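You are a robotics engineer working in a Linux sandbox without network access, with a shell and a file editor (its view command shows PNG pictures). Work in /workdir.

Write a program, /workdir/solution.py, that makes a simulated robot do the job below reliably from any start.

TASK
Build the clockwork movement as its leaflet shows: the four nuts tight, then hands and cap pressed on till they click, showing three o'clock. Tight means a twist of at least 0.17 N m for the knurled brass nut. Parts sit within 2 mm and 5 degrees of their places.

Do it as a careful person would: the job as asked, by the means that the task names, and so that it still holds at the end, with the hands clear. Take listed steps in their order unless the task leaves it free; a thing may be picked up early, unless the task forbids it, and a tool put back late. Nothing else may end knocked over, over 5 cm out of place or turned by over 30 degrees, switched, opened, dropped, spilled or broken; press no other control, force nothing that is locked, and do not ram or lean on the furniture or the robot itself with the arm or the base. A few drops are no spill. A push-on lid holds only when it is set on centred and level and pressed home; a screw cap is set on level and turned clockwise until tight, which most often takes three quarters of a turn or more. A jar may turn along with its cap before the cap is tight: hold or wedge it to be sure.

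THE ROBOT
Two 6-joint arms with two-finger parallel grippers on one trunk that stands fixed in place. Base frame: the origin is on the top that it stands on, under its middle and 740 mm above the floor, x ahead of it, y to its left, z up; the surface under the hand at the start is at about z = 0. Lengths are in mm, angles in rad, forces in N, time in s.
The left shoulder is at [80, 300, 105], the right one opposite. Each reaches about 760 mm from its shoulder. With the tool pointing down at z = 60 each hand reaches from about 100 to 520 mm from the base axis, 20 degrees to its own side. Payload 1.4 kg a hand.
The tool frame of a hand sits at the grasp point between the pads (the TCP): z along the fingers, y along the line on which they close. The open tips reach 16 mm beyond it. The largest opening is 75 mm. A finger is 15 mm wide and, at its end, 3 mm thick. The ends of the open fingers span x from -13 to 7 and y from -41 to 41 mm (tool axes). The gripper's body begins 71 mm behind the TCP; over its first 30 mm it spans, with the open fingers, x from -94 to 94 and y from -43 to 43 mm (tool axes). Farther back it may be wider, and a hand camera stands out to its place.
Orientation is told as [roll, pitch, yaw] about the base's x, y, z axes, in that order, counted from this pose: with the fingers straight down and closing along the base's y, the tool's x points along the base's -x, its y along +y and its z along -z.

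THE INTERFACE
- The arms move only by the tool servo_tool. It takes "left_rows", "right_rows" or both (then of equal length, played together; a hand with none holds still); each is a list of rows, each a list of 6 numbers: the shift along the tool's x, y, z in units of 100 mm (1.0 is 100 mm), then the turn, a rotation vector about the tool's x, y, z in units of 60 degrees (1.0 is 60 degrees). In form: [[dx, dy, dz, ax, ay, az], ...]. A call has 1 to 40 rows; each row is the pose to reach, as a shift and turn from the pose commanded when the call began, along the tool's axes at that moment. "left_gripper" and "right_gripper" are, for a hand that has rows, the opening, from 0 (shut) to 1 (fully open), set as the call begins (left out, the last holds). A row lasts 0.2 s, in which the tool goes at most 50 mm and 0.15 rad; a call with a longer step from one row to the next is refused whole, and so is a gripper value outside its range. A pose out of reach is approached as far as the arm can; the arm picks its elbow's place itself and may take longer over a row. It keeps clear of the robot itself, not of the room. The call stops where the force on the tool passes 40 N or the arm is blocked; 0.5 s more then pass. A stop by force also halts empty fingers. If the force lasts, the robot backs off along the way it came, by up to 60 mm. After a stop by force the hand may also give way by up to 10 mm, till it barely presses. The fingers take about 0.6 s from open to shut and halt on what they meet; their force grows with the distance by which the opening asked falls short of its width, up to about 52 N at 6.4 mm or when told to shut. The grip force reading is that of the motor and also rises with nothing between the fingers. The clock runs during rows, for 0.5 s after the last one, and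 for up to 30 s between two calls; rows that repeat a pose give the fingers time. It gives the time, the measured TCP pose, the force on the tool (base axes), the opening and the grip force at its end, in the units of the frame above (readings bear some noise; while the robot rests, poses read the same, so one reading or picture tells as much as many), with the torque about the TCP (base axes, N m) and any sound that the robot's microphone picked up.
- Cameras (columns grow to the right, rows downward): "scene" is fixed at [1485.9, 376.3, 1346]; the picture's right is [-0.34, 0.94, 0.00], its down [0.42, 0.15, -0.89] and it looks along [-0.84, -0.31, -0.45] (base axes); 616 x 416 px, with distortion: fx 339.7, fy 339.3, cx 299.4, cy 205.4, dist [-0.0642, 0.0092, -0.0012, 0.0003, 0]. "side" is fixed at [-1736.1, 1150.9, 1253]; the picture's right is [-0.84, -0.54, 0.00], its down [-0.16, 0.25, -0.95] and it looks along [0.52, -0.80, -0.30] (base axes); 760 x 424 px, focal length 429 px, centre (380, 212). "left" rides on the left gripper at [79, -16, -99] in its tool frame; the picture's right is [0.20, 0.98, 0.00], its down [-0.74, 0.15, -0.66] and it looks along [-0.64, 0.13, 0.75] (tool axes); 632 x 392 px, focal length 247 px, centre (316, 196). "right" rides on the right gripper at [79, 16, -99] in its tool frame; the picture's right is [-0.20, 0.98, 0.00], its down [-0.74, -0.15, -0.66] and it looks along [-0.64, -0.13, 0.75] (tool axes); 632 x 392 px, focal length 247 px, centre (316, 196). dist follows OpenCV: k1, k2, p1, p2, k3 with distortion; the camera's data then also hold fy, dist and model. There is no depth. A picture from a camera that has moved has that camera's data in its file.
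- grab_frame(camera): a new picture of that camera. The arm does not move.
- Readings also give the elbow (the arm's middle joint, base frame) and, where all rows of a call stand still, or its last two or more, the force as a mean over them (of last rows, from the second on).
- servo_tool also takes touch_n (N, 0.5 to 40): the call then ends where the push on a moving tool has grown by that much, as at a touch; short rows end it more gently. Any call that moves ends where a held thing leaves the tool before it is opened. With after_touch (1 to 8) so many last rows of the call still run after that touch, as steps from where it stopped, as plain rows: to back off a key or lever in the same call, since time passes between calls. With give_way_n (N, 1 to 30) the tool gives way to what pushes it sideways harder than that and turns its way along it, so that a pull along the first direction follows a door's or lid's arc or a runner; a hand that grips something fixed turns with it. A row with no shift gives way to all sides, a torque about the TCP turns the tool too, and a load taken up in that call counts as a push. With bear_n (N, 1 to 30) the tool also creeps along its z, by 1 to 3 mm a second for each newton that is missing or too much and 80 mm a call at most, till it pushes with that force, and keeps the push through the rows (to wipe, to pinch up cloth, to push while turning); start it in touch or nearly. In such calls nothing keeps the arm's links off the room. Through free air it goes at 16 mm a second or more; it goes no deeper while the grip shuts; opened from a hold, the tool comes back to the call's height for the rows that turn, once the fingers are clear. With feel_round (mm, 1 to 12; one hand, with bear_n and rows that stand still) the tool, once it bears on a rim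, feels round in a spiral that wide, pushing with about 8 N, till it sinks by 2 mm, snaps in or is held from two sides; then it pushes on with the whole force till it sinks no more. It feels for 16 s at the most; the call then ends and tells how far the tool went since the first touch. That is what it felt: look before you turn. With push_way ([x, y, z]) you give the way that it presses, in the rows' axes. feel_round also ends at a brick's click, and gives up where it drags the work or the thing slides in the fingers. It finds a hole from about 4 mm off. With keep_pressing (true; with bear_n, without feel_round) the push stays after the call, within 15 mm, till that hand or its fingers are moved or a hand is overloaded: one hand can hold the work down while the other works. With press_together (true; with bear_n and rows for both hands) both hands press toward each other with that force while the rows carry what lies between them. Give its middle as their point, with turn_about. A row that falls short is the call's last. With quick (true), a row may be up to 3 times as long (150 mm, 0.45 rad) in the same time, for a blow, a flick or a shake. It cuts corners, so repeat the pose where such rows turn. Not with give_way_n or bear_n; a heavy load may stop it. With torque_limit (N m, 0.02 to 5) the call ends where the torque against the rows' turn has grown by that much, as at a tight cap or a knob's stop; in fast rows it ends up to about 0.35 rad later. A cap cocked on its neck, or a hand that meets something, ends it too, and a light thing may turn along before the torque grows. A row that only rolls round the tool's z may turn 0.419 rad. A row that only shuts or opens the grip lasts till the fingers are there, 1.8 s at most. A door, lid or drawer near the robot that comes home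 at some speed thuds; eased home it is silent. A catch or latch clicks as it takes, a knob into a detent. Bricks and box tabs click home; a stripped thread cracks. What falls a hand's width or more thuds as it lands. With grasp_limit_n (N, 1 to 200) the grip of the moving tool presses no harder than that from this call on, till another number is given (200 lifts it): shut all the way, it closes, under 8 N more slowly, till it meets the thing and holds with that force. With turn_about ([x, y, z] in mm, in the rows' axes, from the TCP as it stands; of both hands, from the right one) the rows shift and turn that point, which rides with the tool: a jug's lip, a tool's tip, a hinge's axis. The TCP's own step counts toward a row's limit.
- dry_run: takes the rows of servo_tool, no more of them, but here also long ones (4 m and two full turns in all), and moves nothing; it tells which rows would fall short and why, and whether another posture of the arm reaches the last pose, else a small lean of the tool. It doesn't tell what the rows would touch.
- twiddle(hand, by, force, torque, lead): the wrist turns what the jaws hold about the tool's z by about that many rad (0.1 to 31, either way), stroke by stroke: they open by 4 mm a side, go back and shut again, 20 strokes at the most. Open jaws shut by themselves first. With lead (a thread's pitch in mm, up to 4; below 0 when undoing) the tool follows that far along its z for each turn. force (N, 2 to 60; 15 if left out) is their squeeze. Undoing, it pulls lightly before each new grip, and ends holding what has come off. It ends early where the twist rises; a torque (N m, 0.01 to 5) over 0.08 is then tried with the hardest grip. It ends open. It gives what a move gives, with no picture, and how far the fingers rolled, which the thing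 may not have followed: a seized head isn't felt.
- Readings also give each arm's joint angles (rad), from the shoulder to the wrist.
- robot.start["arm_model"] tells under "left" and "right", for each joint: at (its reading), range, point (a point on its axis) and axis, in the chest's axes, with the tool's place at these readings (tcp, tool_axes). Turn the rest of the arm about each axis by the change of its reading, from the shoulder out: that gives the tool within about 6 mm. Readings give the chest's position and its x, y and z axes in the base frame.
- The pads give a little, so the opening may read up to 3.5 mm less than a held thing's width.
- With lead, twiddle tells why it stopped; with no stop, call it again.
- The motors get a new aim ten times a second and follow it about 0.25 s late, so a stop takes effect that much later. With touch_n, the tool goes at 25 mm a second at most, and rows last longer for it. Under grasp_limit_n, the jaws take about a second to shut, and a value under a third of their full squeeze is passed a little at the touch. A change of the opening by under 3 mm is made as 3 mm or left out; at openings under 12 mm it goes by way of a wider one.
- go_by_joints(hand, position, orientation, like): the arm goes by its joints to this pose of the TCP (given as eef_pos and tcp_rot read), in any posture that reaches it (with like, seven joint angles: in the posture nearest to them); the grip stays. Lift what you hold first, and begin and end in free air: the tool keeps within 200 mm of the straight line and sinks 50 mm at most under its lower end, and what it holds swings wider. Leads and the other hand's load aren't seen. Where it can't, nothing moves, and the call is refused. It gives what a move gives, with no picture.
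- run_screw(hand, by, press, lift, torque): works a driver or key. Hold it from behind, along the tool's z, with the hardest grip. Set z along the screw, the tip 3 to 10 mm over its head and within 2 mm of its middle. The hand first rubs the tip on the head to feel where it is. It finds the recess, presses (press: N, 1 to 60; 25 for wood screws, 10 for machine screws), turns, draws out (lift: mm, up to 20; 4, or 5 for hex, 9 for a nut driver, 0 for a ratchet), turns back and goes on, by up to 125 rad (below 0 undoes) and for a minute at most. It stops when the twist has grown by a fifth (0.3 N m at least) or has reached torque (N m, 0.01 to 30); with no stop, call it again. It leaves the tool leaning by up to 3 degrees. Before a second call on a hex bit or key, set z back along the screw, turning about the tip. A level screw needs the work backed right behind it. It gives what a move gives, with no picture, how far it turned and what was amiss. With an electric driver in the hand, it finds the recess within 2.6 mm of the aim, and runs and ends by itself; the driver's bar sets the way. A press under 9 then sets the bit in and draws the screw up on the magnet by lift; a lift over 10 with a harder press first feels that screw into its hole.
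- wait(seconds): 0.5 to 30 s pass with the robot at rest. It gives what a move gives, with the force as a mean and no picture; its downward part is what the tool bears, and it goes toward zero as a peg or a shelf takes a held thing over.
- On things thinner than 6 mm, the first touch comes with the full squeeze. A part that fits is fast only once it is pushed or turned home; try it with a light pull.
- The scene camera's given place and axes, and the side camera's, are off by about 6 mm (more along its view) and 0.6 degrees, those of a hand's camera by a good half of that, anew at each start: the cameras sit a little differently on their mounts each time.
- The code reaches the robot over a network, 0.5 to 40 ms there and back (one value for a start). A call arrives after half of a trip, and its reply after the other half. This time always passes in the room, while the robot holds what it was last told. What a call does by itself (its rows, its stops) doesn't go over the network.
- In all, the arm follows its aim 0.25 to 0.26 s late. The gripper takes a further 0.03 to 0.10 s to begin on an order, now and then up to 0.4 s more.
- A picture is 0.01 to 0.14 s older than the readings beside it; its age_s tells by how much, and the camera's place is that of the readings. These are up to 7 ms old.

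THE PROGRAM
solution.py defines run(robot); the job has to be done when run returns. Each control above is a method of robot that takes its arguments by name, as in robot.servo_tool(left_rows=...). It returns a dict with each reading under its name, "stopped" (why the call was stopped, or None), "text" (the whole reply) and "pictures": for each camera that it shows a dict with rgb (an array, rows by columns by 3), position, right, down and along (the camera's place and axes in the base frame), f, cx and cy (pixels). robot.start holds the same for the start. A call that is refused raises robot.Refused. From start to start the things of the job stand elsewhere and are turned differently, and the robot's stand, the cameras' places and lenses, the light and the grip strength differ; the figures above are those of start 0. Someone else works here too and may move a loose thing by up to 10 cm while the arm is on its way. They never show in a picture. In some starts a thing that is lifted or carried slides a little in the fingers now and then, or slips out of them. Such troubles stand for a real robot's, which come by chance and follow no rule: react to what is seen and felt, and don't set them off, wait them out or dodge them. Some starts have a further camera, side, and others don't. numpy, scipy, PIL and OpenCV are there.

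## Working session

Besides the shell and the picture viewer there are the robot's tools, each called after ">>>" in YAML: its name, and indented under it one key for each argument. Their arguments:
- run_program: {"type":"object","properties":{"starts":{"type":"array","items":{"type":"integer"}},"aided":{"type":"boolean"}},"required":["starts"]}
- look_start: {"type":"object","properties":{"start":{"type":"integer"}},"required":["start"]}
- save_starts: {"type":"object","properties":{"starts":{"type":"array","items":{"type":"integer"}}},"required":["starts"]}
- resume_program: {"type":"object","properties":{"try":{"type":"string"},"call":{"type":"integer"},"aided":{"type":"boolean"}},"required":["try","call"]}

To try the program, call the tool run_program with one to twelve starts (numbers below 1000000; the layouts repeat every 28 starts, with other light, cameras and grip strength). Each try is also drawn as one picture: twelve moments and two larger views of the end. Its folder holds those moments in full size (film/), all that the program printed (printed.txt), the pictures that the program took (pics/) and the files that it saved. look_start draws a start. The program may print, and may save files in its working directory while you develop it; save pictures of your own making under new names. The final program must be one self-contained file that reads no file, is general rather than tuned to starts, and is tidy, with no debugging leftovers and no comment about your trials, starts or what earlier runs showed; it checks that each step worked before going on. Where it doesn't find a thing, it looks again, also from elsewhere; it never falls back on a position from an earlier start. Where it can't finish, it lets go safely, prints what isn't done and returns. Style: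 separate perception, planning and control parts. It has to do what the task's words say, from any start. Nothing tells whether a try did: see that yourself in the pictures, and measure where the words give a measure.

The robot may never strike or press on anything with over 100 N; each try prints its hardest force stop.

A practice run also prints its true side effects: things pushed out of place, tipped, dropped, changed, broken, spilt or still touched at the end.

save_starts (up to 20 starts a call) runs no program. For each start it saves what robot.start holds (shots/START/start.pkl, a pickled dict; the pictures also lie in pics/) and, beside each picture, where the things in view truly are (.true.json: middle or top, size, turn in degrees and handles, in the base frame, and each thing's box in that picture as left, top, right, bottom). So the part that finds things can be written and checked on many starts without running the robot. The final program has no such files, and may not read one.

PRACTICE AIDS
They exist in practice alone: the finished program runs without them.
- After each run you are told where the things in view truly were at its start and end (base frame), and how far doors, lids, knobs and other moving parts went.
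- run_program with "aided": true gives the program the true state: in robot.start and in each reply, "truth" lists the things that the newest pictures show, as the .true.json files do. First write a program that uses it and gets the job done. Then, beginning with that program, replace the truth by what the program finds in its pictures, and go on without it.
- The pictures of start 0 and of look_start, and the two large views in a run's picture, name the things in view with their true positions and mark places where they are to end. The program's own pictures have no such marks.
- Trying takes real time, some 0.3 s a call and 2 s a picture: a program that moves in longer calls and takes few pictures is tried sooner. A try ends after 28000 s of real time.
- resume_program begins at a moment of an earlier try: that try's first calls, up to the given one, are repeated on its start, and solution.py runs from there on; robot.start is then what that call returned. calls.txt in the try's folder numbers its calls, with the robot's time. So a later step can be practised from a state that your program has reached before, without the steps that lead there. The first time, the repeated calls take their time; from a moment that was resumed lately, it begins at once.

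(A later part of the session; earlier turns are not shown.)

```bash
cd /workdir/dev; cat src/40_scene* src/42_fallen*
```

```text
# =============================================================================
# Perception: finding and following the parts
# =============================================================================

WORK_AREA = np.array([[60.0, -420.0], [560.0, 470.0]])
GRID = 1.5


class Shot:
    """A picture from a hand that has not moved since."""

    def __init__(self, hand, data):
        self.hand, self.picture, self.opening = hand, Picture(data), hand.opening
        self.mask_gripper()

    def paint(self, mask, points):
        seen = carry(inverse(self.hand.camera.frame), points)
        pixels = self.picture.project(seen[seen[:, 2] > 8]).clip(-3000, 3000)
        if len(pixels) > 2:
            cv2.fillConvexPoly(mask, cv2.convexHull(np.rint(pixels).astype(np.int32)), 1)

    def mask_gripper(self):
        mask = np.zeros_like(self.picture.blind)
        for hull in gripper_hulls(self.opening):
            self.paint(mask, carry(self.hand.tool.frame, hull))
        self.picture.blind = cv2.dilate(mask, np.ones((5, 5)))


def stencils(kind):
    """For each yaw, the part's face and a band round it, as masks on the grid."""
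    half = int((kind.radius + 8) / GRID)
    x, y = np.meshgrid(*[np.arange(-half, half + 1) * GRID] * 2)
    gap = kind.shape.distance(np.stack([x, y, np.full_like(x, kind.face - 0.45)], -1))
    masks = np.float32(gap < 0), np.float32((gap > 2.5) & (gap < 8))
    period = 2 * np.pi / max(kind.symmetry, 1)
    is_round = kind is DIAL or not kind.symmetry
    count = 1 if is_round else int(np.ceil(period * min(kind.radius, 55) / 7))
    for yaw in np.arange(count) * period / count:
        spin = cv2.getRotationMatrix2D((half, half), -np.degrees(yaw), 1)
        yield yaw, [cv2.warpAffine(mask, spin, mask.shape) / mask.sum() for mask in masks]


def candidates(picture, camera, kind, rest, taken):
    """Likely poses of a part that lies flat at this height, by its colour and outline."""
    area = WORK_AREA
    low = np.maximum(area[0], camera[:2, 3] - 330) - kind.radius
    high = np.minimum(area[1], camera[:2, 3] + 330) + kind.radius
    if np.any(high - low < 2 * kind.radius + 10):
        return []
    x, y = np.meshgrid(np.arange(low[0], high[0], GRID), np.arange(low[1], high[1], GRID))
    points = np.stack([x, y, np.full_like(x, rest + kind.face)], -1)
    seen = carry(inverse(camera), points)
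    pixels = picture.project(seen).clip(-9, 9999)
    free = picture.read(taken, pixels) == 0
    valid = np.float32(picture.sees(pixels) & free & (seen[..., 2] > 40))
    colour = picture.read(colour_map(picture, kind.colour), pixels) * valid
    best, yaws = np.zeros(x.shape), np.zeros(x.shape)
    for yaw, masks in stencils(kind):
        (face, face_seen), (band, band_seen) = [
            [cv2.filter2D(image, -1, mask, borderType=cv2.BORDER_CONSTANT)
             for image in (colour, valid)] for mask in masks]
        score = face / (face_seen + 0.02) - band / (band_seen + 0.02)
        score *= (face_seen > 0.7) & (band_seen > 0.55)
        yaws[score > best] = yaw
        best = np.maximum(best, score)
    best[np.any((points[..., :2] < area[0]) | (points[..., :2] > area[1]), axis=-1)] = 0
    found = []
    while len(found) < 5 and best.max() > 0.25:
        peak = np.unravel_index(best.argmax(), best.shape)
        found.append((best[peak], flat(x[peak], y[peak], rest, yaws[peak])))
        best[np.hypot(x - x[peak], y - y[peak]) < kind.radius + 6] = 0
    return found


class Scene:
    """The parts of the kit and what the hand cameras tell about them."""

    ON_TABLE = spread((40, 40, 0.3), (0.003, 0.003, 0.3))
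    NUDGED = spread((6, 6, 1), (0.005, 0.005, 0.12))
    SLID = spread((1.2, 0.8, 3.5), (0.05, 0.15, 0.1))    # about the pads, in the tool's axes

    def __init__(self, belief):
        self.belief = belief
        self.parts = [Body(belief, kind, np.eye(4), np.zeros((6, 6))) for kind in KIT]
        self.plate = self.parts[0]

    def of_kind(self, kind):
        return [part for part in self.parts if part.kind is kind]

    @property
    def known(self):
        return [part for part in self.parts
                if part.sightings and (part.parent is not self.plate or self.plate.sightings)]

    def forget(self, part, upset=False):
        """A part is no longer where it was thought to be. One lost before may be upset, too."""
        part.reset(None, part.frame, self.ON_TABLE)
        part.upset = upset or part.losses > 0 and part is not self.plate
        part.sightings, part.losses = 0, part.losses + 1

    def calibrate_mount(self, shot):
        """Learns how the camera sits on the gripper from its view of the open fingers."""
        tool, camera = shot.hand.tool, shot.hand.camera
        slopes, shot.picture.blind[:] = relative_slopes(tool, camera), 0
        fit = self.sight(shot, open_fingers_shape(shot.opening), 50, tool.frame,
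                         self.belief.doubt(slopes) + spread(1, 0.002), [], 25)
        if fit.support > 0.5:
            self.belief.learn(slopes, fit.information, fit.pull)
        shot.mask_gripper()
        return fit.support > 0.5

    def sight(self, shot, shape, size, frame, search, others, reach):
        camera = shot.hand.camera.frame
        fit = fit_shape(shot.picture, camera, shape, frame, search, others, reach)
        if shape is DIAL.shape and fit.support > 0.4:
            offset, count = turn_of_numerals(shot.picture, camera, fit.frame)
            about_axis = np.r_[0, 0, 0, fit.frame[:3, 2]]
            trust = count / 0.012 ** 2
            fit.information += trust * np.outer(about_axis, about_axis)
            fit.pull += trust * about_axis * (about_axis @ twist_between(frame, fit.frame) + offset)
        ray = frame[:3, 3] - camera[:3, 3]
        blur = 0.08 + 0.15 * np.linalg.norm(ray) / shot.picture.focal
        noise = spread(blur, blur / size)
        noise[:3, :3] += np.outer(ray, ray) * (blur / size) ** 2
        fit.blur(noise)
        return fit

    def sight_part(self, shot, part, search, reach, kind=None):
        eye, frame = shot.hand.camera.frame[:3, 3], part.frame
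        ray, others = frame[:3, 3] - eye, []
        for other in self.known + [other for other in self.parts
                                   if other.parent is part and not part.sightings]:
            other_frame = other.frame
            offset = other_frame[:3, 3] - eye
            aside = np.linalg.norm(offset - np.clip(offset @ ray / (ray @ ray), 0, 1) * ray)
            if other is not part and aside < other.kind.bulk + part.kind.bulk:
                others.append((other.kind.shape, other_frame))
        kind = kind or part.kind
        fit = self.sight(shot, kind.shape, kind.radius, frame, search, others, reach)
        if kind in CLOCK_HANDS and lacks_pointer(shot.picture, shot.hand.camera.frame,
                                                 fit.frame, kind):
            fit.support = 0.0
        return fit

    def in_view(self, shot, part):
        """The share of a part that lies in the picture, near enough to be measured."""
        seen = carry(inverse(shot.hand.camera.frame) @ part.frame, part.kind.skin)
        near = (seen[:, 2] > 25) & (np.linalg.norm(seen, axis=1) < 300 + part.kind.radius)
        return np.mean(near & shot.picture.sees(shot.picture.project(seen)))

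    def observe(self, shot, part, least=0.42, most_surprise=45):
        """Measures a part where it is expected. Tells whether it was there."""
        for _ in range(3):
            slopes = relative_slopes(part, shot.hand.camera)
            doubt = self.belief.doubt(slopes)
            fit = self.sight_part(shot, part, 1.5 * doubt + spread(0.7, 0.004), 14)
            part.last = fit, fit.surprise(doubt)  #D
            if fit.support < least or fit.count < 20 or fit.surprise(doubt) > most_surprise:
                return False
            if self.absorb(part, slopes, fit):
                break
        return True

    def observe_near(self, shot, part):
        """Measures a part that may have been nudged or has slid in the fingers."""
        before = part.state()
        if isinstance(part.parent, Tool):
            self.allow_for_slide(part)
        else:
            part.loosen(self.NUDGED)
        if self.observe(shot, part, 0.5, 18 if isinstance(part.parent, Tool) else 25):
            return True
        part.restore(before)
        return False

    def allow_for_slide(self, part, share=1.0):
        lever = transport(Z * (TIP - 5), part.local[:3, 3])
        self.belief.loosen(part, share * lever @ self.SLID @ lever.T)

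    def feel(self, part, base, height):
        """Takes in that a held part has met the base's pins, and so is this much higher."""
        self.allow_for_slide(part, 0.15)
        information = np.diag([0, 0, 1.0, 0, 0, 0])
        self.belief.learn(relative_slopes(part, base), information, information[2] * height)

    def absorb(self, part, slopes, fit):
        """Takes a fit in. After a long step the doubt stays, for a second look."""
        covariance = self.belief.covariance.copy()
        twist = slopes @ self.belief.learn(slopes, fit.information, fit.pull)
        part.sightings += 1
        if np.linalg.norm(twist[:3]) < 8 and np.linalg.norm(twist[3:5]) < 0.02:
            return True
        self.belief.covariance = covariance
        return False

    def search(self, shot, part):
        """Looks all over a picture for a part that lies flat. Tells whether it is there."""
        kind, camera, picture = part.kind, shot.hand.camera, shot.picture
        before = part.state()
        taken = np.zeros(picture.blind.shape, np.uint8)
        for other in self.known:
            if part not in (other, other.parent) and other.kind.colour == kind.colour:
                shot.paint(taken, carry(other.frame, other.kind.skin))
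        trials = []
        rests = {kind.rest, 0} if part.losses else {kind.rest}
        for score, frame in sum((candidates(picture, camera.frame, kind, rest, taken)
                                 for rest in rests), []):
            yaws = [0, np.pi] if kind is BACK_PLATE else [0]
            if kind is DIAL:
                yaws = {angle_of_twelve(picture, camera.frame, frame)} - {None}
            if kind in CLOCK_HANDS:
                yaws = angles_of_pointer(picture, camera.frame, frame, kind)
            for yaw in yaws:
                part.reset(None, frame @ flat(0, 0, 0, yaw), self.ON_TABLE)
                ray = unit(frame[:3, 3] - camera.frame[:3, 3])
                hint = np.zeros((6, 6))
                hint[:3, :3], hint[5, 5] = (np.eye(3) - np.outer(ray, ray)) / 3 ** 2, 1 / 0.07 ** 2
                doubt = self.belief.doubt(relative_slopes(part, camera)) + spread(0.7, 0.004)
                search = np.linalg.inv(np.linalg.inv(doubt) + hint)
                fit = self.sight_part(shot, part, search, 20)
                merit = fit.support + 0.3 * score
                likely = (fit.support + score > 1.02 if kind is CAP
                          else merit > 0.66 and fit.support > 0.45)
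                if likely and fit.count >= 40 and not (
                        kind in LOOKALIKES and fit.support
                        < self.sight_part(shot, part, search, 20, LOOKALIKES[kind]).support):
                    trials.append((merit, part.local, fit))
        self.trials = trials  #D
        if not trials:
            part.restore(before)
            return False
        _, frame, fit = max(trials, key=lambda trial: trial[0])
        part.reset(None, frame, self.ON_TABLE)
        if not self.absorb(part, relative_slopes(part, camera), fit):
            self.observe(shot, part)
        return True
# =============================================================================
# Perception: finding a fallen part, however it lies, in several pictures at once
# =============================================================================

class View:
    """A picture, its camera's pose and a mask of what no known part accounts for."""

    def __init__(self, shot, known):
        self.picture, self.camera = shot.picture, shot.hand.camera.frame
        self.strange = np.float32(self.picture.blind == 0)
        for part in known:
            seen = carry(inverse(self.camera) @ part.frame, part.kind.balls[:, :3])
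            ahead = seen[:, 2] > 25
            pixels = np.rint(self.picture.project(seen[ahead])).astype(int).tolist()
            radii = (part.kind.balls[ahead, 3] + 2) * self.picture.focal / seen[ahead, 2] + 1.5
            for pixel, radius in zip(pixels, radii):
                cv2.circle(self.strange, pixel, int(radius), 0, -1)

    def traces(self, kind, points):
        """How dense strange edges of a part's colour lie round these points; nan if unseen."""
        picture, seen = self.picture, carry(inverse(self.camera), points)
        steepness = (picture.slope_x ** 2 + picture.slope_y ** 2).sum(-1)
        colour = cv2.dilate(colour_map(picture, kind.colour), np.ones((3, 3)))
        size = (0.4 * kind.radius + 2) * picture.focal / self.camera[2, 3]
        edges = steepness / (steepness + 16) * colour * self.strange
        density = cv2.GaussianBlur(edges, (0, 0), size)
        pixels = picture.project(seen).clip(-9, 9999)
        near = picture.sees(pixels) & (seen[..., 2] > 25) & (np.linalg.norm(seen, axis=-1) < 450)
        return np.where(near, picture.read(density, pixels), np.nan)

    def merits(self, shape, frames, blur):
        """How well strange edges bear out a shape at each of many poses."""
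        edges, rods = shape.edges[::1 + len(shape.edges) // 110], shape.rods[::2]
        frames = np.float32(inverse(self.camera) @ frames)
        turns, origins = np.swapaxes(frames[:, :3, :3], 1, 2), frames[:, None, :3, 3]
        points, tangents, *faces = [np.float32(edges[:, k:k + 3]) @ turns for k in (0, 3, 6, 9)]
        points, middles = points + origins, np.float32(rods[:, :3]) @ turns + origins
        axes = np.broadcast_to(turns[:, 2:], middles.shape)
        sides = unit(np.cross(middles, axes)) * np.float32(rods[:, 3:4])
        facing = np.min([(points * face).sum(-1) for face in faces], axis=0) < 0
        facing = np.c_[facing, np.ones((len(frames), 2 * len(rods)), bool)]
        points = np.concatenate([points, middles + sides, middles - sides], axis=1)
        pixels = self.picture.project(points)
        tangents = np.concatenate([tangents, axes, axes], axis=1)
        along = self.picture.project(points + tangents) - pixels
        evidence = self.picture.evidence(pixels, along[..., ::-1] * [1, -1], blur)
        evidence *= facing * self.picture.read(self.strange, pixels)
        return evidence.sum(1) / (facing.sum(1) + 15)


def fall_sites(views, kind, near, plate):
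    """The places near a point, on the table or on the work, that show most traces of a part."""
    grid = np.stack(np.meshgrid(*(np.arange(*ends, 4) for ends in WORK_AREA.T),
                                np.arange(4, 100, 6)), -1)
    traces = np.array([view.traces(kind, grid) for view in views])
    seen = np.isfinite(traces).sum(0)
    score = np.nansum(np.sqrt(np.abs(traces)), 0) / (seen + 0.5)
    score /= 1 + (np.linalg.norm(grid[..., :2] - near[:2], axis=-1) / 350) ** 2
    x, y, z = np.moveaxis(carry(inverse(plate), grid), -1, 0)
    score *= (seen > 1) & (x < 150) & ((z < 42) | (np.abs(x) < 115) & (np.abs(y) < 90))
    sites = []
    while len(sites) < 3 and score.max() > 0.05:
        sites.append(grid.reshape(-1, 3)[score.argmax()])
        log("    site", sites[-1], "%.2f" % score.max())  #D
        score[np.linalg.norm(grid - sites[-1], axis=-1) < kind.radius + 15] = 0
    return sites


def tumbled_pose(views, kind, site, least_tilt, most_tilt):
    """The pose near a site that the views bear out best, by random starts that climb."""
    rng, count = np.random.default_rng(0), 12000
    places = site + rng.standard_normal((1, count, 3)) * (2 + 0.2 * kind.radius) * (1, 1, 1.3)
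    angles = rng.uniform((0, least_tilt, 0), (2 * np.pi, most_tilt, 2 * np.pi), (count, 3))
    turns = Rotation.from_euler("ZYZ", angles).as_matrix()[None]
    for blur, kept, scatter in ((4, 250, 3.5), (4, 120, 3), (4, 80, 2.5), (2, 50, 2),
                                (2, 30, 1.5), (2, 20, 1), (1, 15, 0.7), (1, 10, 0.5), (1, 1, 0)):
        frames = np.zeros(turns.shape[:2] + (4, 4)) + np.eye(4)
        frames[..., :3, :3], frames[..., :3, 3] = turns, places - turns @ kind.middle
        lowest = (frames[..., 2, :3] @ kind.skin.T).min(-1) + frames[..., 2, 3]
        merits = np.concatenate([sum(view.merits(kind.shape, some, blur) for view in views)
                                 for some in np.array_split(frames.reshape(-1, 4, 4), 5)])
        merits = merits.reshape(lowest.shape) + 0.03 * np.minimum(lowest + 2, 0)
        merits -= (tilt_of(frames) < least_tilt) | (tilt_of(frames) > most_tilt)
        chains = np.argsort(-merits.max(0))[:kept]
        best = merits.argmax(0)[chains], chains
        twists = rng.standard_normal((max(20, 2000 // kept), kept, 6)) * scatter
        twists[0] = 0
        spins = Rotation.from_rotvec(twists[..., 3:].reshape(-1, 3) / (0.4 * kind.bulk))
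        places = places[best] + twists[..., :3]
        turns = spins.as_matrix().reshape(-1, kept, 3, 3) @ turns[best]
    return frames[best][0]


def make_out(views, scene, part, site):
    """Settles how an upset part lies at a site, if it is there at all.

    A cap on its side looks much like a standing one, which therefore needs more proof.
    """
    kind, trials = part.kind, []
    others = [(other.kind.shape, other.frame) for other in scene.known if other is not part]
    frames = [tumbled_pose(views, kind, site, *tilts) for tilts in ((0, 1), (1, 2.1), (2.1, 3.2))]
    for frame, favour in zip(frames + [part.frame] * bool(part.sightings), (1, 1, 1, 1.05)):
        fits = [fit_shape(view.picture, view.camera, kind.shape, frame, spread(1.5, 0.04), others)
                for view in views]
        count = sum(fit.count + 10 for fit in fits)
        support = sum(fit.support * fit.count for fit in fits) / count
        if support > (0.52 if kind is CAP and abs(frame[2, 2]) > 0.6 else 0.34):
            trials.append((favour * (support - 0.3) * count, frame))
        log("      pose", carry(frame, kind.middle).round(), "tilt %.0f" % np.degrees(tilt_of(frame)), "%.0f %.2f" % (favour * (support - 0.3) * count, support), [round(fit.support, 2) for fit in fits])  #D
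    _, frame = max(trials, key=lambda trial: trial[0], default=(0, part.frame))
    part.sightings = len(trials)
    if frame is not part.frame:
        yaw = kind is DIAL and angle_of_twelve(views[0].picture, views[0].camera, frame)
        part.reset(None, frame @ flat(0, 0, 0, yaw or 0), spread(2.5, 0.05))
```

```bash
cd /workdir/dev; cat src/45_plan*
```

```text
# =============================================================================
# Planning: places, grips and routes
# =============================================================================

WHEEL_LEVEL, FRAME_LEVEL, DIAL_LEVEL = 22.3, 77.0, 80.4
NUT_LOOSE, NUT_TIGHT, NUT_GRIP_LEVEL = 86.0, 80.5, 85.8
HOUR_LEVEL, MINUTE_LEVEL, CAP_LEVEL = 91.6, 100.5, 109.0
JAW_PLAY = 15.0
HEADINGS = np.arange(24) * np.pi / 12
MIDDLE = (230, -50)      # of the table's part that both arms reach with ease
NEAR_ROBOT = 200.0       # the x under which the robot's own body may be in a gripper's way
PRESSED, AIMED = (HOUR_HAND, MINUTE_HAND, CAP), (ANCHOR, HOUR_HAND, MINUTE_HAND)

RAISED = np.array([0, 0.3, 1.35, 1.3, 1.57, 0])
PARK = np.array([-0.45, -0.5, 1.7, 1.45, 1.57, 0])
LOOKOUTS = {"left": [(0.35, -0.35, 1.9, 1.4, 1.45, 0.2), (0.5, -0.3, 1.85, 1.2, 1.3, 1.25),
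                     (0.15, 0.2, 1.35, 1.4, 1.2, 0.65), (-0.15, -0.05, 1.75, 1.05, 1.2, 0.75)],
            "right": [(0.05, -0.3, 1.85, 1.35, 1.6, 0), (0.2, -0.4, 1.95, 1.3, 1.6, -1.45),
                      (-0.25, -0.6, 2.2, 1.0, 1.1, 1.05), (0.9, -0.1, 1.6, 1.4, 1.65, -0.15),
                      (0.55, -0.1, 1.8, 1.4, 1.2, 1.5), (0.85, 0.05, 1.7, 1.05, 1.25, 1.7)]}


@dataclass(eq=False)
class Step:
    """One step of the leaflet: how a part is held and where on the back plate it goes."""
    kind: Kind
    holds: list          # the left hand's fingertip points and headings in the part's frame
    width: float         # of the part between the pads
    lift: float          # frees it from what it waits on
    seats: list          # its like poses on the back plate
    gates: tuple         # heights of the pin tips that it has to pass, from the top
    waists: tuple = ()   # heights on its axis at which it can be held across when toppled
    perches: tuple = (0,)    # tilts at which it may be let go on the way to standing it up
    grip: object = None  # the grip that was last used for it
    fast: bool = False   # whether it is screwed tight or has clicked
    refits: int = 0      # how often it has been set right on its pin
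    tried: list = field(default_factory=list)    # hands and poses with which it was reached for

    @property
    def entry(self):
        return self.gates[0] - self.seats[0][2, 3]

    @property
    def approach(self):
        """How high over its place the part arrives; a wheel's rim is then above the arbor."""
        rim_clear = ARBOR_TOP + 11 - self.kind.face - WHEEL_LEVEL if self.kind in TRAIN else 0
        return max(self.entry + 12, rim_clear)

    @property
    def slack(self):
        """How high over its place the part may stay when it is only set on."""
        return 5.0 if self.kind in PRESSED else 2.0

    def grips(self, side, across):
        """Tool poses in the part's frame: from above, or across its waist from any side."""
        if across:
            turns = [pose(rotation=turn(Z * heading) @ turn(-Y * tilt) @ TOOL_DOWN)
                     for heading in HEADINGS for tilt in 0.08 * np.arange(-39, 40)]
            pads = [pose((x, 0, depth - TIP)) for x, depth in ((0, 5), (-3, 2), (3, 2))]
            return np.concatenate([pose(Z * waist) @ turns @ pad
                                   for waist in self.waists for pad in pads])
        mirror = 1 if side == "left" else -1
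        return np.array([tool_pose(point * (1, mirror, 1), heading * mirror, tilt)
                         for point, heading in self.holds for tilt in 0.08 * np.arange(-8, 10)])


def on_axis(height, headings=HEADINGS):
    return [(Z * height, heading) for heading in headings]


def like_seats(kind, at, height, yaw=0.0):
    count = kind.symmetry or 8
    return [flat(*at, height, yaw + k * 2 * np.pi / count) for k in range(count)]


def train_step(kind):
    """Toppled, a wheel rests on its rim and an end of its tube; the anchor lies level."""
    leaning = np.pi / 2 if kind is ANCHOR else np.arctan2(kind.face - 3, kind.radius - TUBE_RADIUS)
    waists = {47, min(kind.face + 12, 47), kind.face - 22}
    return Step(kind, on_axis(max(36, kind.face + 4.5)), 11.7, 32,
                like_seats(kind, PINS[kind.name], WHEEL_LEVEL),
                (PIN_TOP if any(PINS[kind.name]) else ARBOR_TOP,),
                [waist for waist in waists if waist > 5], (0, leaning, leaning + 0.25))


def leaflet():
    squat = (0, 0.25, 0.45, np.pi / 2, 1.78)
    steps = [train_step(kind) for kind in TRAIN]
    steps.append(Step(FRONT_PLATE, on_axis(5.2), 19.6, 25,
                      like_seats(FRONT_PLATE, (0, 0), FRAME_LEVEL), (ARBOR_TOP, STUD_TOP)))
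    steps += [Step(NUT, on_axis(3.0), 23.5, 22, like_seats(NUT, STUDS[k], NUT_LOOSE),
                   (STUD_TOP,), (8,), squat) for k in (0, 3, 1, 2)]
    across_ring = [(np.r_[polar(51.8, angle), 3.5], angle + side * np.pi / 2)
                   for angle in np.radians(np.arange(15, 346, 15)) for side in (1, -1)]
    steps.append(Step(DIAL, across_ring, 19.5, 22, [flat(0, 0, DIAL_LEVEL)], (FRAME_LEVEL + 10,)))
    pointer_in_view = on_axis(3.2, np.radians(np.arange(68, 293, 14)))
    steps.append(Step(HOUR_HAND, pointer_in_view, 14.2, 22,
                      [flat(0, 0, HOUR_LEVEL, -np.pi / 2)], (ARBOR_TOP,), (4,), squat))
    steps.append(Step(MINUTE_HAND, pointer_in_view, 12.4, 22,
                      [flat(0, 0, MINUTE_LEVEL)], (ARBOR_TOP,), (4,), squat))
    steps.append(Step(CAP, on_axis(2.5), 13.0, 22,
                      like_seats(CAP, (0, 0), CAP_LEVEL), (ARBOR_TOP,), (5,), squat))
    return steps


def perched(kind, tilt, roll):
    """A part's pose on the table's origin, rolled about its axis and then tilted."""
    frame = pose(rotation=turn(Y * tilt) @ turn(Z * roll))
    points = carry(frame, kind.shape.edges[:, :3])
    return shifted(frame, -np.r_[points[:, :2].mean(0), points[:, 2].min()])


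def tool_pose(point, heading, tilt):
    """A tool with its fingertips at a point, leaning toward its heading by the tilt."""
    rotation = turn(Z * heading) @ turn(-Y * tilt) @ TOOL_DOWN
    return pose(point - rotation @ (4 * np.sin(tilt) - 1, 0, TIP), rotation)


def box(x, y, z):
    return np.array([(a, b, c) for a in x for b in y for c in z], float)


@lru_cache
def gripper_solids(side, opening):
    """The corners and the face planes of the convex pieces of a gripper and its camera."""
    pieces = [box((-94, 20), (-46, 46), (-130, -71)),
              box((20, 98), (-40, 4) if side == "left" else (-4, 40), (-124, -82)),
              box((-64, 14), (-opening / 2 - 26, opening / 2 + 26), (-71, -52))]
    for finger in (1, -1):
        tip, knee, root = finger_corners(opening, finger)
        pieces += [np.r_[tip + (0, 0, TIP - FINGER[0][0]), knee], np.r_[knee, root]]
    planes = [np.unique(ConvexHull(piece).equations.round(5), axis=0) for piece in pieces]
    return np.concatenate(pieces), planes


def headroom(hand, tools, opening):
    """How far a gripper at these poses keeps off the table; its fingertips may come close."""
    corners = gripper_solids(hand.side, round(opening))[0]
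    heights = tools[:, 2, :3] @ corners.T + tools[:, 2, 3:]
    tips = np.minimum(heights + 10, 3 * heights + 6)
    return np.where(corners[:, 2] > -20, tips, heights - 6).min(1)


def clearance(hand, tools, opening, obstacles, table=True):
    """How far a gripper at these poses, with what it holds, keeps off some balls."""
    gaps = []
    for tool in tools:
        points = carry(inverse(tool), obstacles[:, :3])
        near = np.linalg.norm(points - (0, 0, -60), axis=1) < 150 + obstacles[:, 3]
        gap = 50.0
        for faces in gripper_solids(hand.side, round(opening))[1]:
            outside = (points[near] @ faces[:, :3].T + faces[:, 3]).max(1) - obstacles[near, 3]
            gap = outside.min(initial=gap)
        if hand.held:
            kind, points = hand.held.kind, carry(inverse(hand.held.local), points)
            near = np.linalg.norm(points, axis=1) < kind.bulk + 25 + obstacles[:, 3]
            gap = (kind.shape.distance(points[near]) - obstacles[near, 3]).min(initial=gap)
        gaps.append(gap)
    return np.minimum(gaps, headroom(hand, np.asarray(tools), opening) if table else np.inf)


def balls_of(kind, frame):
    return np.c_[carry(frame, kind.balls[:, :3]), kind.balls[:, 3]]


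def way_out(tool, across):
    """The way by which open fingers come to a part and leave it."""
    return -tool[:3, 2] if across else Z


def chain_of_balls(corners, radius):
    points = np.concatenate([np.linspace(a, b, 2 + int(np.linalg.norm(np.subtract(b, a)) / 25))
                             for a, b in zip(corners, corners[1:])])
    return np.c_[points, np.full(len(points), radius)]


def longest_run(flags):
    """The slice of the longest unbroken run of true values."""
    changes = np.flatnonzero(np.diff(np.r_[0, flags, 0])).reshape(-1, 2)
    return slice(*max(changes, key=np.ptp, default=(0, 0)))


def between(postures, pace):
    """Postures along straight lines in the joints, at most this far apart."""
    return np.concatenate([np.linspace(a, b, 2 + int(np.abs(b - a).max() / pace))[1:]
                           for a, b in zip(postures, postures[1:])])


def raised(hand, joints, height):
    """A posture with the tool so much higher and off the robot, leaning as little as it can."""
    tool = hand.linkage.tool_at(joints)
    shift = Z * height + X * 0.8 * max(min(height - 20, NEAR_ROBOT - tool[0, 3]), 0)
    outward = np.r_[unit(tool[:2, 3] - hand.linkage.base), 0]
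    postures, margins = hand.solve([nudged(tool, np.r_[shift, np.cross(outward, Z) * lean])
                                    for lean in np.arange(0, 0.9, 0.07)], joints)
    return postures[np.argmax(np.minimum(margins, 0.04))]


def halfway(hand, start, end):
    """A posture between two others, with the tool on the straight line between theirs."""
    middle = (start + end) / 2
    tools = hand.linkage.tool_at([start, end, middle])
    posture, margin = hand.solve(pose(tools[:2, :3, 3].mean(0), tools[2, :3, :3]), middle)
    return posture if margin > 0.02 else middle


@dataclass
class Grip:
    hand: object
    part: Body
    tool: np.ndarray     # the tool's pose in the part's frame
    base: Body           # what takes the part; None for the table
    seat: np.ndarray     # the part's pose on the base
    score: float
    origin: np.ndarray   # where the part waited
    across: bool         # whether it holds a toppled part by its waist

    def place(self):
        return self.base.frame @ self.seat if self.base else self.seat

    def offset(self):
        """The part's twist from its place."""
        return twist_between(self.place(), self.part.frame)

    def over_place(self, height, yaw=0.0):
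        """The tool's pose that holds the part so high over its place, and so turned."""
        return shifted(self.place() @ flat(0, 0, 0, yaw) @ inverse(self.part.local), Z * height)


def rather(first, second, by):
    """The second grip only where it is so much better than the first."""
    return second if second and (not first or second.score > first.score + by) else first


class Planner:
    """Finds tool poses and routes that the arms reach and that keep off other things."""

    def __init__(self, scene, hands):
        self.scene, self.hands = scene, hands
        self.fixtures, self.answers = [chain_of_balls([(0, 0, 0), (0, 0, 25)], 55)], {}
        body = [chain_of_balls([(0, 0, 50), (-30, 0, 400)], 32)]
        for x, y in (hand.linkage.base for hand in hands):
            self.fixtures.append(chain_of_balls([(x + 28, y - 92, 0), (x + 28, y + 92, 0)], 9))
            body += [chain_of_balls([(x + 4, y - 77, 39), (x + 4, y + 77, 39)], 36),
                     [(x + 2, y, 106, 56)]]
        self.body = np.concatenate(body)     # roughly what the robot's own guard keeps off

    def fence_off_leaflet(self):
        """The leaflet leans somewhere behind the kit, so the arms stay out of there."""
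        points = np.concatenate([carry(part.frame, part.kind.skin) for part in self.scene.known
                                 if part.kind not in SMALL_PARTS])
        middle = self.scene.plate.frame[1, 3]
        foot = points[np.abs(points[:, 1] - middle) < 240, 0].max() + 20
        self.fixtures += [chain_of_balls([(foot + 22, y, 0), (foot + 142, y, 265)], 20)
                          for y in middle + np.arange(-225, 226, 25)]

    def obstacles(self, hand, without=()):
        """Balls (x, y, z, radius) that stand for the parts, the fixtures and the other arm."""
        balls = [balls_of(part.kind, part.frame)
                 for part in self.scene.known if part not in without]
        for other in self.hands:
            if other is not hand:
                tool, joints, _ = other.linkage.chain(PARK)
                balls.append(chain_of_balls([*joints[1:], tool[:3, 3]], 45))
                balls.append(chain_of_balls(carry(tool, [(-70, 0, -95), (70, 0, -95)]), 45))
        return np.concatenate(self.fixtures + balls)

    def routes(self, hand, goal, opening):
        """Lists of postures that lead to a goal past the things in between, the best first."""
        linkage, start = hand.linkage, hand.tool.true_joints()
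        obstacles = np.r_[self.obstacles(hand, [hand.held]), self.body]
        ends = linkage.tool_at([start, goal])
        end_gaps = clearance(hand, ends, opening, obstacles)
        ups = [[end] + [raised(hand, end, height) for height in (20, 45, 75, 115)]
               for end in (start, goal)]
        tight = []
        for a, b, straight in sorted(np.ndindex(5, 5, 2), key=sum):
            middle = [halfway(hand, ups[0][a], ups[1][b])] * straight
            corners = [ups[0][a], *middle, ups[1][b], goal]
            tools, wanted = linkage.tool_at(between([start, *corners], 0.04)), 18.0
            for end, gap in zip(ends, end_gaps):
                aside = np.linalg.norm(tools[:, :2, 3] - end[:2, 3], axis=1)
                aside += 60 * np.linalg.norm(tools[:, :3, :3] - end[:3, :3], axis=(1, 2))
                wanted = np.minimum(wanted, gap - 2 + 0.2 * aside)
            spare = (clearance(hand, tools, opening, obstacles) - wanted).min()
            self.spare = spare  #D
            if spare >= 0:
                yield corners
            else:
                tight.append((spare, corners))
        tight.sort(key=lambda route: -route[0])
        self.spare = tight[0][0] if tight else 0  #D
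        yield from (corners for spare, corners in tight if spare > tight[0][0] - 4)

    def leeway(self, hand, tool, lift, opening):
        """How far a grip keeps off the robot's body. Where that is in doubt, the robot is asked."""
        above, key = shifted(tool, Z * lift), (hand.side, tool.tobytes())
        gap = clearance(hand, [tool, above], opening, self.body, table=False).min()
        if gap > 25 or gap < -25:
            return gap
        if key not in self.answers:
            hover, self.answers[key] = hand.solve(above)[0], -25.0
            turned = np.r_[hover[0], RAISED[1:5], hover[5]]
            for spare in (0.5, 4.0, 9.0):
                nearer = hand.solve(pose(-X * spare) @ [above, tool], hover)[0]
                if not hand.is_clear([turned, raised(hand, hover, 75), *nearer]):
                    break
                self.answers[key] = spare
        return self.answers[key]

    def choose_grip(self, step, parts):
        """The best part, hand and grip for a step, or None.

        Where no grip suits both ends of the way, it is one that sets the part down on a
        free spot between the arms.
        """
        self.answers.clear()
        upright = [part for part in parts if not part.toppled]
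        if not upright:
            return self.grip_to_right(step, parts[0])
        direct = self.best_of(step, upright, self.scene.plate, step.seats)
        if step.kind.rest or direct and direct.score > 7:
            return direct
        yaws = np.array([yaw_of(self.scene.plate.frame @ seat) for seat in step.seats])
        spots = self.free_spots(step, yaws if len(yaws) > 1 else yaws + (-0.6, 0, 0.6))
        return rather(direct, self.best_of(step, upright, None, spots), 10)

    def grip_to_right(self, step, part):
        """A grip that sets a toppled part on a free spot, as nearly upright as the arms can."""
        spots, tilt, chosen = self.free_spots(step, HEADINGS[::3]), tilt_of(part.frame), None
        as_it_lies = max(8, 24 - np.linalg.norm(part.frame[:2, 3] - MIDDLE) / 12)
        options = [(perch, 2) for perch in step.perches if perch < tilt - 0.3]
        for perch, handicap in options + [(tilt, as_it_lies)]:
            rolls = HEADINGS[::2] if perch else [0]
            seats = [spot @ perched(step.kind, perch, roll) for spot in spots for roll in rolls]
            chosen = rather(chosen, self.best_of(step, [part], None, seats), handicap)
            if chosen and chosen.score > 5:
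                break
        return chosen or self.best_of(step, [part], self.scene.plate, step.seats)

    def best_of(self, step, parts, base, seats):
        grips = [self.best_grip(hand, part, step, base, seats)
                 for hand in self.hands for part in parts]
        return max(filter(None, grips), key=lambda grip: grip.score, default=None)

    def free_spots(self, step, yaws):
        """Poses on two spots of the table, near its middle, where a step's part has most room."""
        spots = np.array([(x, y, 4) for x in range(170, 340, 10) for y in range(-200, 20, 10)])
        room = np.min([part.kind.shape.distance(carry(inverse(part.frame), spots))
                       for part in self.scene.known], axis=0) - step.kind.radius
        cost = np.linalg.norm(spots[:, :2] - MIDDLE, axis=1) + 15 * np.maximum(24 - room, 0)
        cost[room < 5], chosen = np.inf, []
        while len(chosen) < 2 and np.isfinite(cost.min()):
            chosen.append(spots[cost.argmin()])
            cost[np.linalg.norm(spots - chosen[-1], axis=1) < 35] = np.inf
        return [flat(x, y, 0, yaw) for x, y, _ in chosen for yaw in yaws]

    def spot_in_reach(self, step):
        """The planned spot for a held part, or a like one that suits the hold as it now is."""
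        grip = step.grip
        middle = carry(grip.seat, step.kind.middle) * (1, 1, 0)
        seats = [grip.seat] + [spot @ shifted(grip.seat, -middle)
                               for spot in self.free_spots(step, HEADINGS[::2])]
        tools = np.array(seats) @ inverse(grip.part.local)
        margins = grip.hand.solve([tools, pose(Z * (step.lift + 4)) @ tools])[1].min(0)
        return seats[np.minimum(margins, 0.01).argmax()]

    def best_grip(self, hand, part, step, base, seats):
        across, opening = bool(part.toppled and step.waists), step.width + JAW_PLAY
        grips = step.grips(hand.side, across)
        places = [base.frame @ seat if base else seat for seat in seats]
        entry = step.approach if base else step.lift
        obstacles = self.obstacles(hand, [part])

        def lean(frame):
            return np.pi - tilt_of(frame @ grips)

        def ease(frame, height):
            tools, result = frame @ grips, np.full(len(grips), -np.inf)
            wanted = lean(frame) < 1.05
            wanted[wanted] = headroom(hand, tools[wanted], opening) > 0
            if wanted.any():
                joints, margin = hand.solve([tools[wanted], pose(Z * height) @ tools[wanted]])
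                margin = margin.min(0)
                result[wanted] = np.where(margin > 0.02, 30 * np.minimum(margin, 0.14)
                                          - 0.8 * np.abs(joints[0, :, 5]), -np.inf)
            return result

        def worth(gap):
            return min(gap, 9) + 3 * min(gap - 3, 0)

        def room(frame, height, n, *more):
            tool, own = frame @ grips[n], [balls_of(part.kind, frame)] * across
            tools = [shifted(tool, way_out(tool, across) * z) for z in np.linspace(0, height, 4)]
            balls = np.concatenate([obstacles, *own, *more])
            return worth(clearance(hand, tools, opening, balls).min())

        taking = ease(part.frame, step.lift)
        grips, taking = grips[np.isfinite(taking)], taking[np.isfinite(taking)]
        for tool in (tool for other, tool in step.tried if other is hand):
            change = part.frame @ grips - tool
            near = np.linalg.norm(change[:, :3, 3], axis=1) < 20
            taking -= near * (1 + 9 * np.exp(-(change[:, :3, :3] ** 2).sum((1, 2)) / 0.15))
        bounds = np.reshape([ease(place, entry) - 9 * np.maximum(lean(part.frame), lean(place))
                             for place in places], (len(places), len(grips))) + taking
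        best, least, rooms = None, -50.0, {}
        for k, n in zip(*np.unravel_index(np.argsort(-bounds, axis=None), bounds.shape)):
            if bounds[k, n] + 9 <= least:
                break
            if n not in rooms:
                rooms[n] = room(part.frame, step.lift, n)
            if bounds[k, n] + rooms[n] > least:
                rooms[n] = min(rooms[n], worth(self.leeway(hand, part.frame @ grips[n],
                                                           step.lift, opening)))
            if bounds[k, n] + rooms[n] > least:
                score = bounds[k, n] + min(rooms[n], room(places[k], entry, n, self.body))
                if score > least:
                    best = Grip(hand, part, grips[n], base, seats[k], score, part.frame, across)
                    least = score
                    best.note = "%s %s room %.1f lean %.0f/%.0f score %.1f" % (hand.side, "" if base else "ASIDE", score - bounds[k, n], np.degrees(lean(part.frame)[n]), np.degrees(lean(places[k])[n]), score) + (" tilt %.0f -> %.0f" % tuple(np.degrees([tilt_of(part.frame), tilt_of(seats[k])])) + " tip %s" % carry(grips[n], Z * TIP).round() if part.toppled else "")  #D
        return best

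    def lookouts_round(self, point, distance):
        """A hand, and postures from which its camera sees a point from several sides."""
        hand = min(self.hands, key=lambda hand: np.linalg.norm(point[:2] - hand.linkage.base))
        offset, obstacles = point[:2] - hand.linkage.base, np.r_[self.obstacles(hand), self.body]
        postures = []
        for heading in np.arctan2(offset[1], offset[0]) + np.array([-1.7, -0.85, 0, 0.85, 1.7]):
            tools = [tool_pose(point, heading, tilt) @ pose((0.4 * far - 79, 0, 115 - 0.91 * far))
                     for far in distance + np.array([0, 35, 80]) for tilt in (0.2, 0, 0.45, -0.25)]
            joints, margins = hand.solve(tools)
            usable = (margins > 0.03) & (clearance(hand, tools, 0, obstacles) > 18)
            postures += [*joints[usable][:1]]
        return hand, postures

    def tours(self, part):
        """Hands and lookouts for a search: round a lost part's last place, then all over."""
        if part.losses:
            yield self.lookouts_round(carry(part.frame, part.kind.middle) * (1, 1, 0), 250)
        side = "left" if part.kind in (BACK_PLATE, *TRAIN) else "right"
        for change in (0, (0.25, 0.1, 0, -0.1, 0, 0.3), (-0.25, 0.15, -0.1, 0, 0.1, -0.3)):
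            for hand in sorted(self.hands, key=lambda hand: hand.side != side):
                yield hand, np.add(LOOKOUTS[hand.side], change)

    def choose_stroke(self, part, point, opening):
        """The hand that best works round a point from above, its headings and its tilt."""
        options = []
        for hand in self.hands:
            offset = point[:2] - hand.linkage.base
            headings = np.arctan2(offset[1], offset[0]) + np.linspace(1.68, -1.68, 25)
            beneath = [part, self.scene.plate, *self.scene.of_kind(FRONT_PLATE)]
            obstacles = np.r_[self.obstacles(hand, beneath), self.body]
            for tilt in np.arange(0, 0.6, 0.08):
                tools = np.array([tool_pose(point, heading, tilt) for heading in headings])
                free = hand.solve([tools, pose(Z * 10) @ tools])[1].min(0) > 0.03
                free &= clearance(hand, tools, opening, obstacles) > 4
                run = headings[longest_run(free)]
                if len(run) and hand.solve(tool_pose(point + 26 * Z, run.mean(), tilt))[1] > 0.02:
                    options.append((len(run) - 14 * tilt, hand, run, tilt))
        return max(options, key=lambda option: option[0], default=(0, None, [], 0))[1:]
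```

```bash
cd /workdir/dev; cat src/50_hand*
```

```text
# =============================================================================
# Control: one arm with its gripper and camera
# =============================================================================

class Mishap(Exception):
    """Something went wrong that another attempt may mend."""


class Impasse(Exception):
    """The job cannot go on."""


class Hand:
    """Moves a tool to true poses. Its aim is kept as joints, in the readings' terms."""

    # Friction leaves the joints behind their aims by an amount that depends on the way
    # they came, so a precise pose is always entered from above with this run-up.
    RUN_UP = np.array([12, 0, 0, 0, 20, 20]) * 1e-3
    RUN_UP_HEIGHT = 7.0
    STIFFNESS = np.array([80.0, 80.0, 80.0, 40.0, 10.0, 10.0])   # of the joints, N m / rad

    def __init__(self, robot, side, belief):
        self.robot, self.side = robot, side
        self.linkage = Linkage(robot.start, side)
        self.tool = Tool(belief, self.linkage)
        self.read(robot.start)
        self.lead = np.zeros(6)
        self.aim = self.tool.joints.copy()
        self.held, self.shot, self.sounds = None, None, []
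        data = robot.start["pictures"][side]
        camera = pose(data["position"], Rotation.from_matrix(
            np.c_[data["right"], data["down"], data["along"]]).as_matrix())
        mount = inverse(self.linkage.tool_at(self.tool.joints)) @ camera
        self.camera = Body(belief, None, mount, spread(3.2, 0.004), self.tool)

    def reading(self, name):
        return np.array(self.reply[f"{self.side}_{name}"])

    def read(self, reply):
        """Takes the joints from both their own readings and the tool's."""
        self.reply = reply
        rotation = Rotation.from_euler("xyz", self.reading("tcp_rot")).as_matrix() @ TOOL_DOWN
        joints = self.reading("joint angles")[Linkage.TURNING]
        tool, motion = self.linkage.motion(joints)
        excess = twist_between(tool, pose(self.reading("eef_pos"), rotation))
        gain = motion.T @ np.linalg.inv(motion @ motion.T + spread(0.15, 1e-3) / 0.5e-3 ** 2)
        self.tool.follow(joints + gain @ excess)
        self.opening = float(self.reading("width"))

    def heard(self, *words):
        """Whether such a sound has come since the sounds were last cleared."""
        return any(word in sound for word in words for sound in self.sounds)

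    @property
    def clicked(self):
        return self.heard("snap", "click")

    def call(self, control, **arguments):
        try:
            return getattr(self.robot, control)(**arguments)
        except self.robot.Refused as refusal:
            raise Mishap(f"the robot refused: {refusal}") from refusal

    def shoot(self):
        self.shot = Shot(self, self.call("grab_frame", camera=self.side)["pictures"][self.side])
        return self.shot

    @property
    def posture(self):
        """The true joints that the arm is aimed at."""
        return self.aim - self.lead + self.tool.deviation(self.tool.loads)

    @property
    def goal(self):
        return self.linkage.tool_at(self.posture)

    def aim_for(self, posture):
        return self.tool.as_read(posture) + self.lead

    def solve(self, targets, seed=None):
        """True joints for tool poses, and how far they and the aims keep inside their ranges."""
        return self.linkage.solve(targets, seed, self.aim - self.posture)

    def rows_for(self, aims):
        """The robot's rows; their rotation vectors grow on past half a turn."""
        tools, rows, last = self.linkage.tool_at([self.aim, *aims]), [], np.zeros(3)
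        for step in inverse(tools[0]) @ tools[1:]:
            vector = rotvec(step[:3, :3])
            last = min(vector, vector - 2 * np.pi * unit(vector),
                       key=lambda way: np.linalg.norm(way - last))
            rows.append(np.r_[step[:3, 3] / 100, last * 3 / np.pi].tolist())
        return {f"{self.side}_rows": rows}

    def is_clear(self, postures):
        """Asks the robot whether the arm can go through these postures."""
        corners = [self.posture, *postures]
        pace = max(0.1, np.abs(np.diff(corners, axis=0)).max(1).sum() / (40 - len(corners)))
        aims = [self.aim_for(posture) for posture in between(corners, pace)]
        reply = self.call("dry_run", **self.rows_for(aims))
        if "fall short" in reply["text"]: log("    dry", reply["text"][28:60], reply["text"].split("(", 1)[-1][:70])  #D
        return not any("fall short" in key for key in reply)

    def play(self, aims, opening=None, **options):
        """Sends rows of aims. Tells whether they ran to their end or met a limit asked for."""
        if opening is not None:
            options[f"{self.side}_gripper"] = float(np.clip(opening / FULL_OPENING, 0, 1))
        rows = [self.aim]
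        for aim in np.clip(aims, self.linkage.low + 0.004, self.linkage.high - 0.004):
            step = twist_between(*self.linkage.tool_at([rows[-1], aim]))
            count = 1 + int(max(np.linalg.norm(step[:3]) / 45, np.linalg.norm(step[3:]) / 0.145))
            rows += [*np.linspace(rows[-1], aim, count + 1)[1:]]
        for first in range(1, len(rows), 40):
            path = np.array([self.aim, *rows[first:first + 40]])
            self.read(self.call("servo_tool", **self.rows_for(path[1:]), **options))
            if self.reply.get("heard"):
                self.sounds.append(str(self.reply["heard"]))
            stop = self.reply["stopped"]
            self.aim = self.aim_after_stop(path, stop) if stop else path[-1]
            stop = stop or next((key for key in self.reply if "of reach" in key), "")
            if "of reach" in stop and np.abs(self.aim - self.lead - self.tool.joints).max() > 0.08:
                self.aim = self.tool.joints + self.lead
            note_call(self)  #D
            if "asked" in stop:
                return False
            if stop:
                raise Mishap(stop)
        return True

    def aim_after_stop(self, path, stop):
        """After a touch the aim lies on its path, abreast of the tool; else at the tool."""
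        if "row's line" not in stop:
            return self.tool.joints.copy()
        aims = np.concatenate([np.linspace(a, b, 30) for a, b in zip(path, path[1:])])
        offsets = self.linkage.tool_at(aims)[:, :3, 3] - self.reading("eef_pos")
        return aims[np.linalg.norm(offsets, axis=1).argmin()]

    def follow(self, postures, speed=30.0, **options):
        """Goes through true postures, easing in and out; speed is in mm a row."""
        corners = np.array([self.posture, *postures])
        fine = np.concatenate([np.linspace(a, b, 12, endpoint=False)
                               for a, b in zip(corners, corners[1:])] + [corners[-1:]])
        tools = self.linkage.tool_at(fine)
        shifts = np.linalg.norm(np.diff(tools[:, :3, 3], axis=0), axis=1)
        turns = np.linalg.norm(np.diff(tools[:, :3, :3], axis=0), axis=(1, 2)) / np.sqrt(2)
        way = np.r_[0, np.cumsum(np.maximum(shifts / speed, turns / min(0.11, speed / 150)))]
        count = int(np.ceil(1.2 * way[-1])) + 1
        share = np.arange(1, count + 1) / count
        marks = (share - 0.2 * np.sin(2 * np.pi * share) / (2 * np.pi)) * way[-1]
        steps = np.transpose([np.interp(marks, way, joint) for joint in fine.T])
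        return self.play([self.aim_for(step) for step in [*steps, steps[-1]]], **options)

    def line_to(self, target, speed=12.0, **options):
        """Moves the tool straight to a true pose."""
        start = self.goal
        twist = twist_between(start, target)
        count = 1 + int(max(np.linalg.norm(twist[:3]) / 15, np.linalg.norm(twist[3:]) / 0.1))
        poses = [nudged(start, twist * k / count) for k in range(1, count + 1)]
        return self.follow(self.linkage.solve(poses, self.posture)[0], speed, **options)

    def rise(self, height, speed=12.0, way=Z, **options):
        return self.line_to(shifted(self.goal, way * height), speed, **options)

    def heave(self, height):
        """Lifts a load by so much, though it drags the arm down."""
        level = self.tool.frame[2, 3] + height
        self.rise(height, 6)
        if self.tool.frame[2, 3] < level - 8:
            self.take_up_sag(0.8)
            self.rise(level - self.goal[2, 3], 6)

    def back_off(self, height, **options):
        """Rises by as much as the arm can, leaning if it has to."""
        way = [raised(self, self.posture, level) for level in (20, height)]
        if self.is_clear(way):
            self.follow(way, 12, **options)

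    def sweep(self, tools, pause=0, **options):
        """Goes through true poses, one a row, after a pause for the fingers."""
        aims = [self.aim_for(posture) for posture in self.linkage.solve(tools)[0]]
        return self.play([self.aim] * pause + aims, **options)

    def take_up_sag(self, share):
        self.lead += share * (self.aim - self.tool.joints - self.lead)

    def settle(self, target, probe=(0, 0, TIP), tolerance=0.6):
        """Brings a point of the tool precisely to its place in a target pose."""
        (posture, above), margins = self.linkage.solve(
            [target, shifted(target, Z * self.RUN_UP_HEIGHT)], self.posture)
        if margins[0] < -0.01 or margins[1] < -0.1:
            raise Mishap("the arm cannot get there")
        run_up, lead = above - posture + self.RUN_UP, self.lead.copy()
        misses = []  #D
        for gain in (0.9, 0.6, 0.5, 0.5, 0.5, 0.0):
            aim = self.aim_for(posture)
            way = np.linspace(self.aim, aim + run_up, 2 + int(np.abs(aim - self.aim).max() / 0.04))
            self.play([*way[1:], *(aim + run_up * share for share in (1, 0.66, 0.33, 0, 0))])
            miss = carry(self.tool.frame, probe) - carry(target, probe)
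            misses.append(miss.round(1))  #D
            if np.linalg.norm(miss[:2]) < tolerance and abs(miss[2]) < 2 * tolerance:
                break
            self.take_up_sag(gain)
        log("    settle", self.robot.n, *misses)  #D
        if np.linalg.norm(miss) > 7:
            self.lead = lead
            raise Mishap("something holds the tool back")

    def press(self, probe, most, way):
        """Pushes down with a point of the tool, harder and harder, till something snaps in.

        The aim is set as far beyond the pose as each joint gives under such a push, so
        that the push is straight. It also ends at the most force (below 0: a pull) or
        after so much way.
        """
        tool, motion = self.linkage.motion(self.tool.true_joints())
        down = -(transport(tool[:3, 3], carry(tool, probe)) @ motion)[2]
        give = np.sign(most) * down / 1000 / self.STIFFNESS
        rest, count = self.tool.joints + self.lead, len(self.sounds)
        for force in np.arange(4, abs(most) + 1, 4):
            self.play([rest + give * (force - less) for less in (2.5, 1, 0, 0)])
            log("    push", self.robot.n, force, tw(twist_between(tool, self.tool.frame)), self.reading("contact_force"), self.opening)  #D
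            if len(self.sounds) > count or abs(tool[2, 3] - self.tool.frame[2, 3]) > way:
                break
        for share in (0.3, 0.0):
            eased = self.tool.joints + self.lead + give * force * share
            self.play(np.linspace(self.aim, eased, 4)[1:])

    def grip(self, opening, rows=3, **options):
        return self.play([self.aim] * rows, opening, **options)
```

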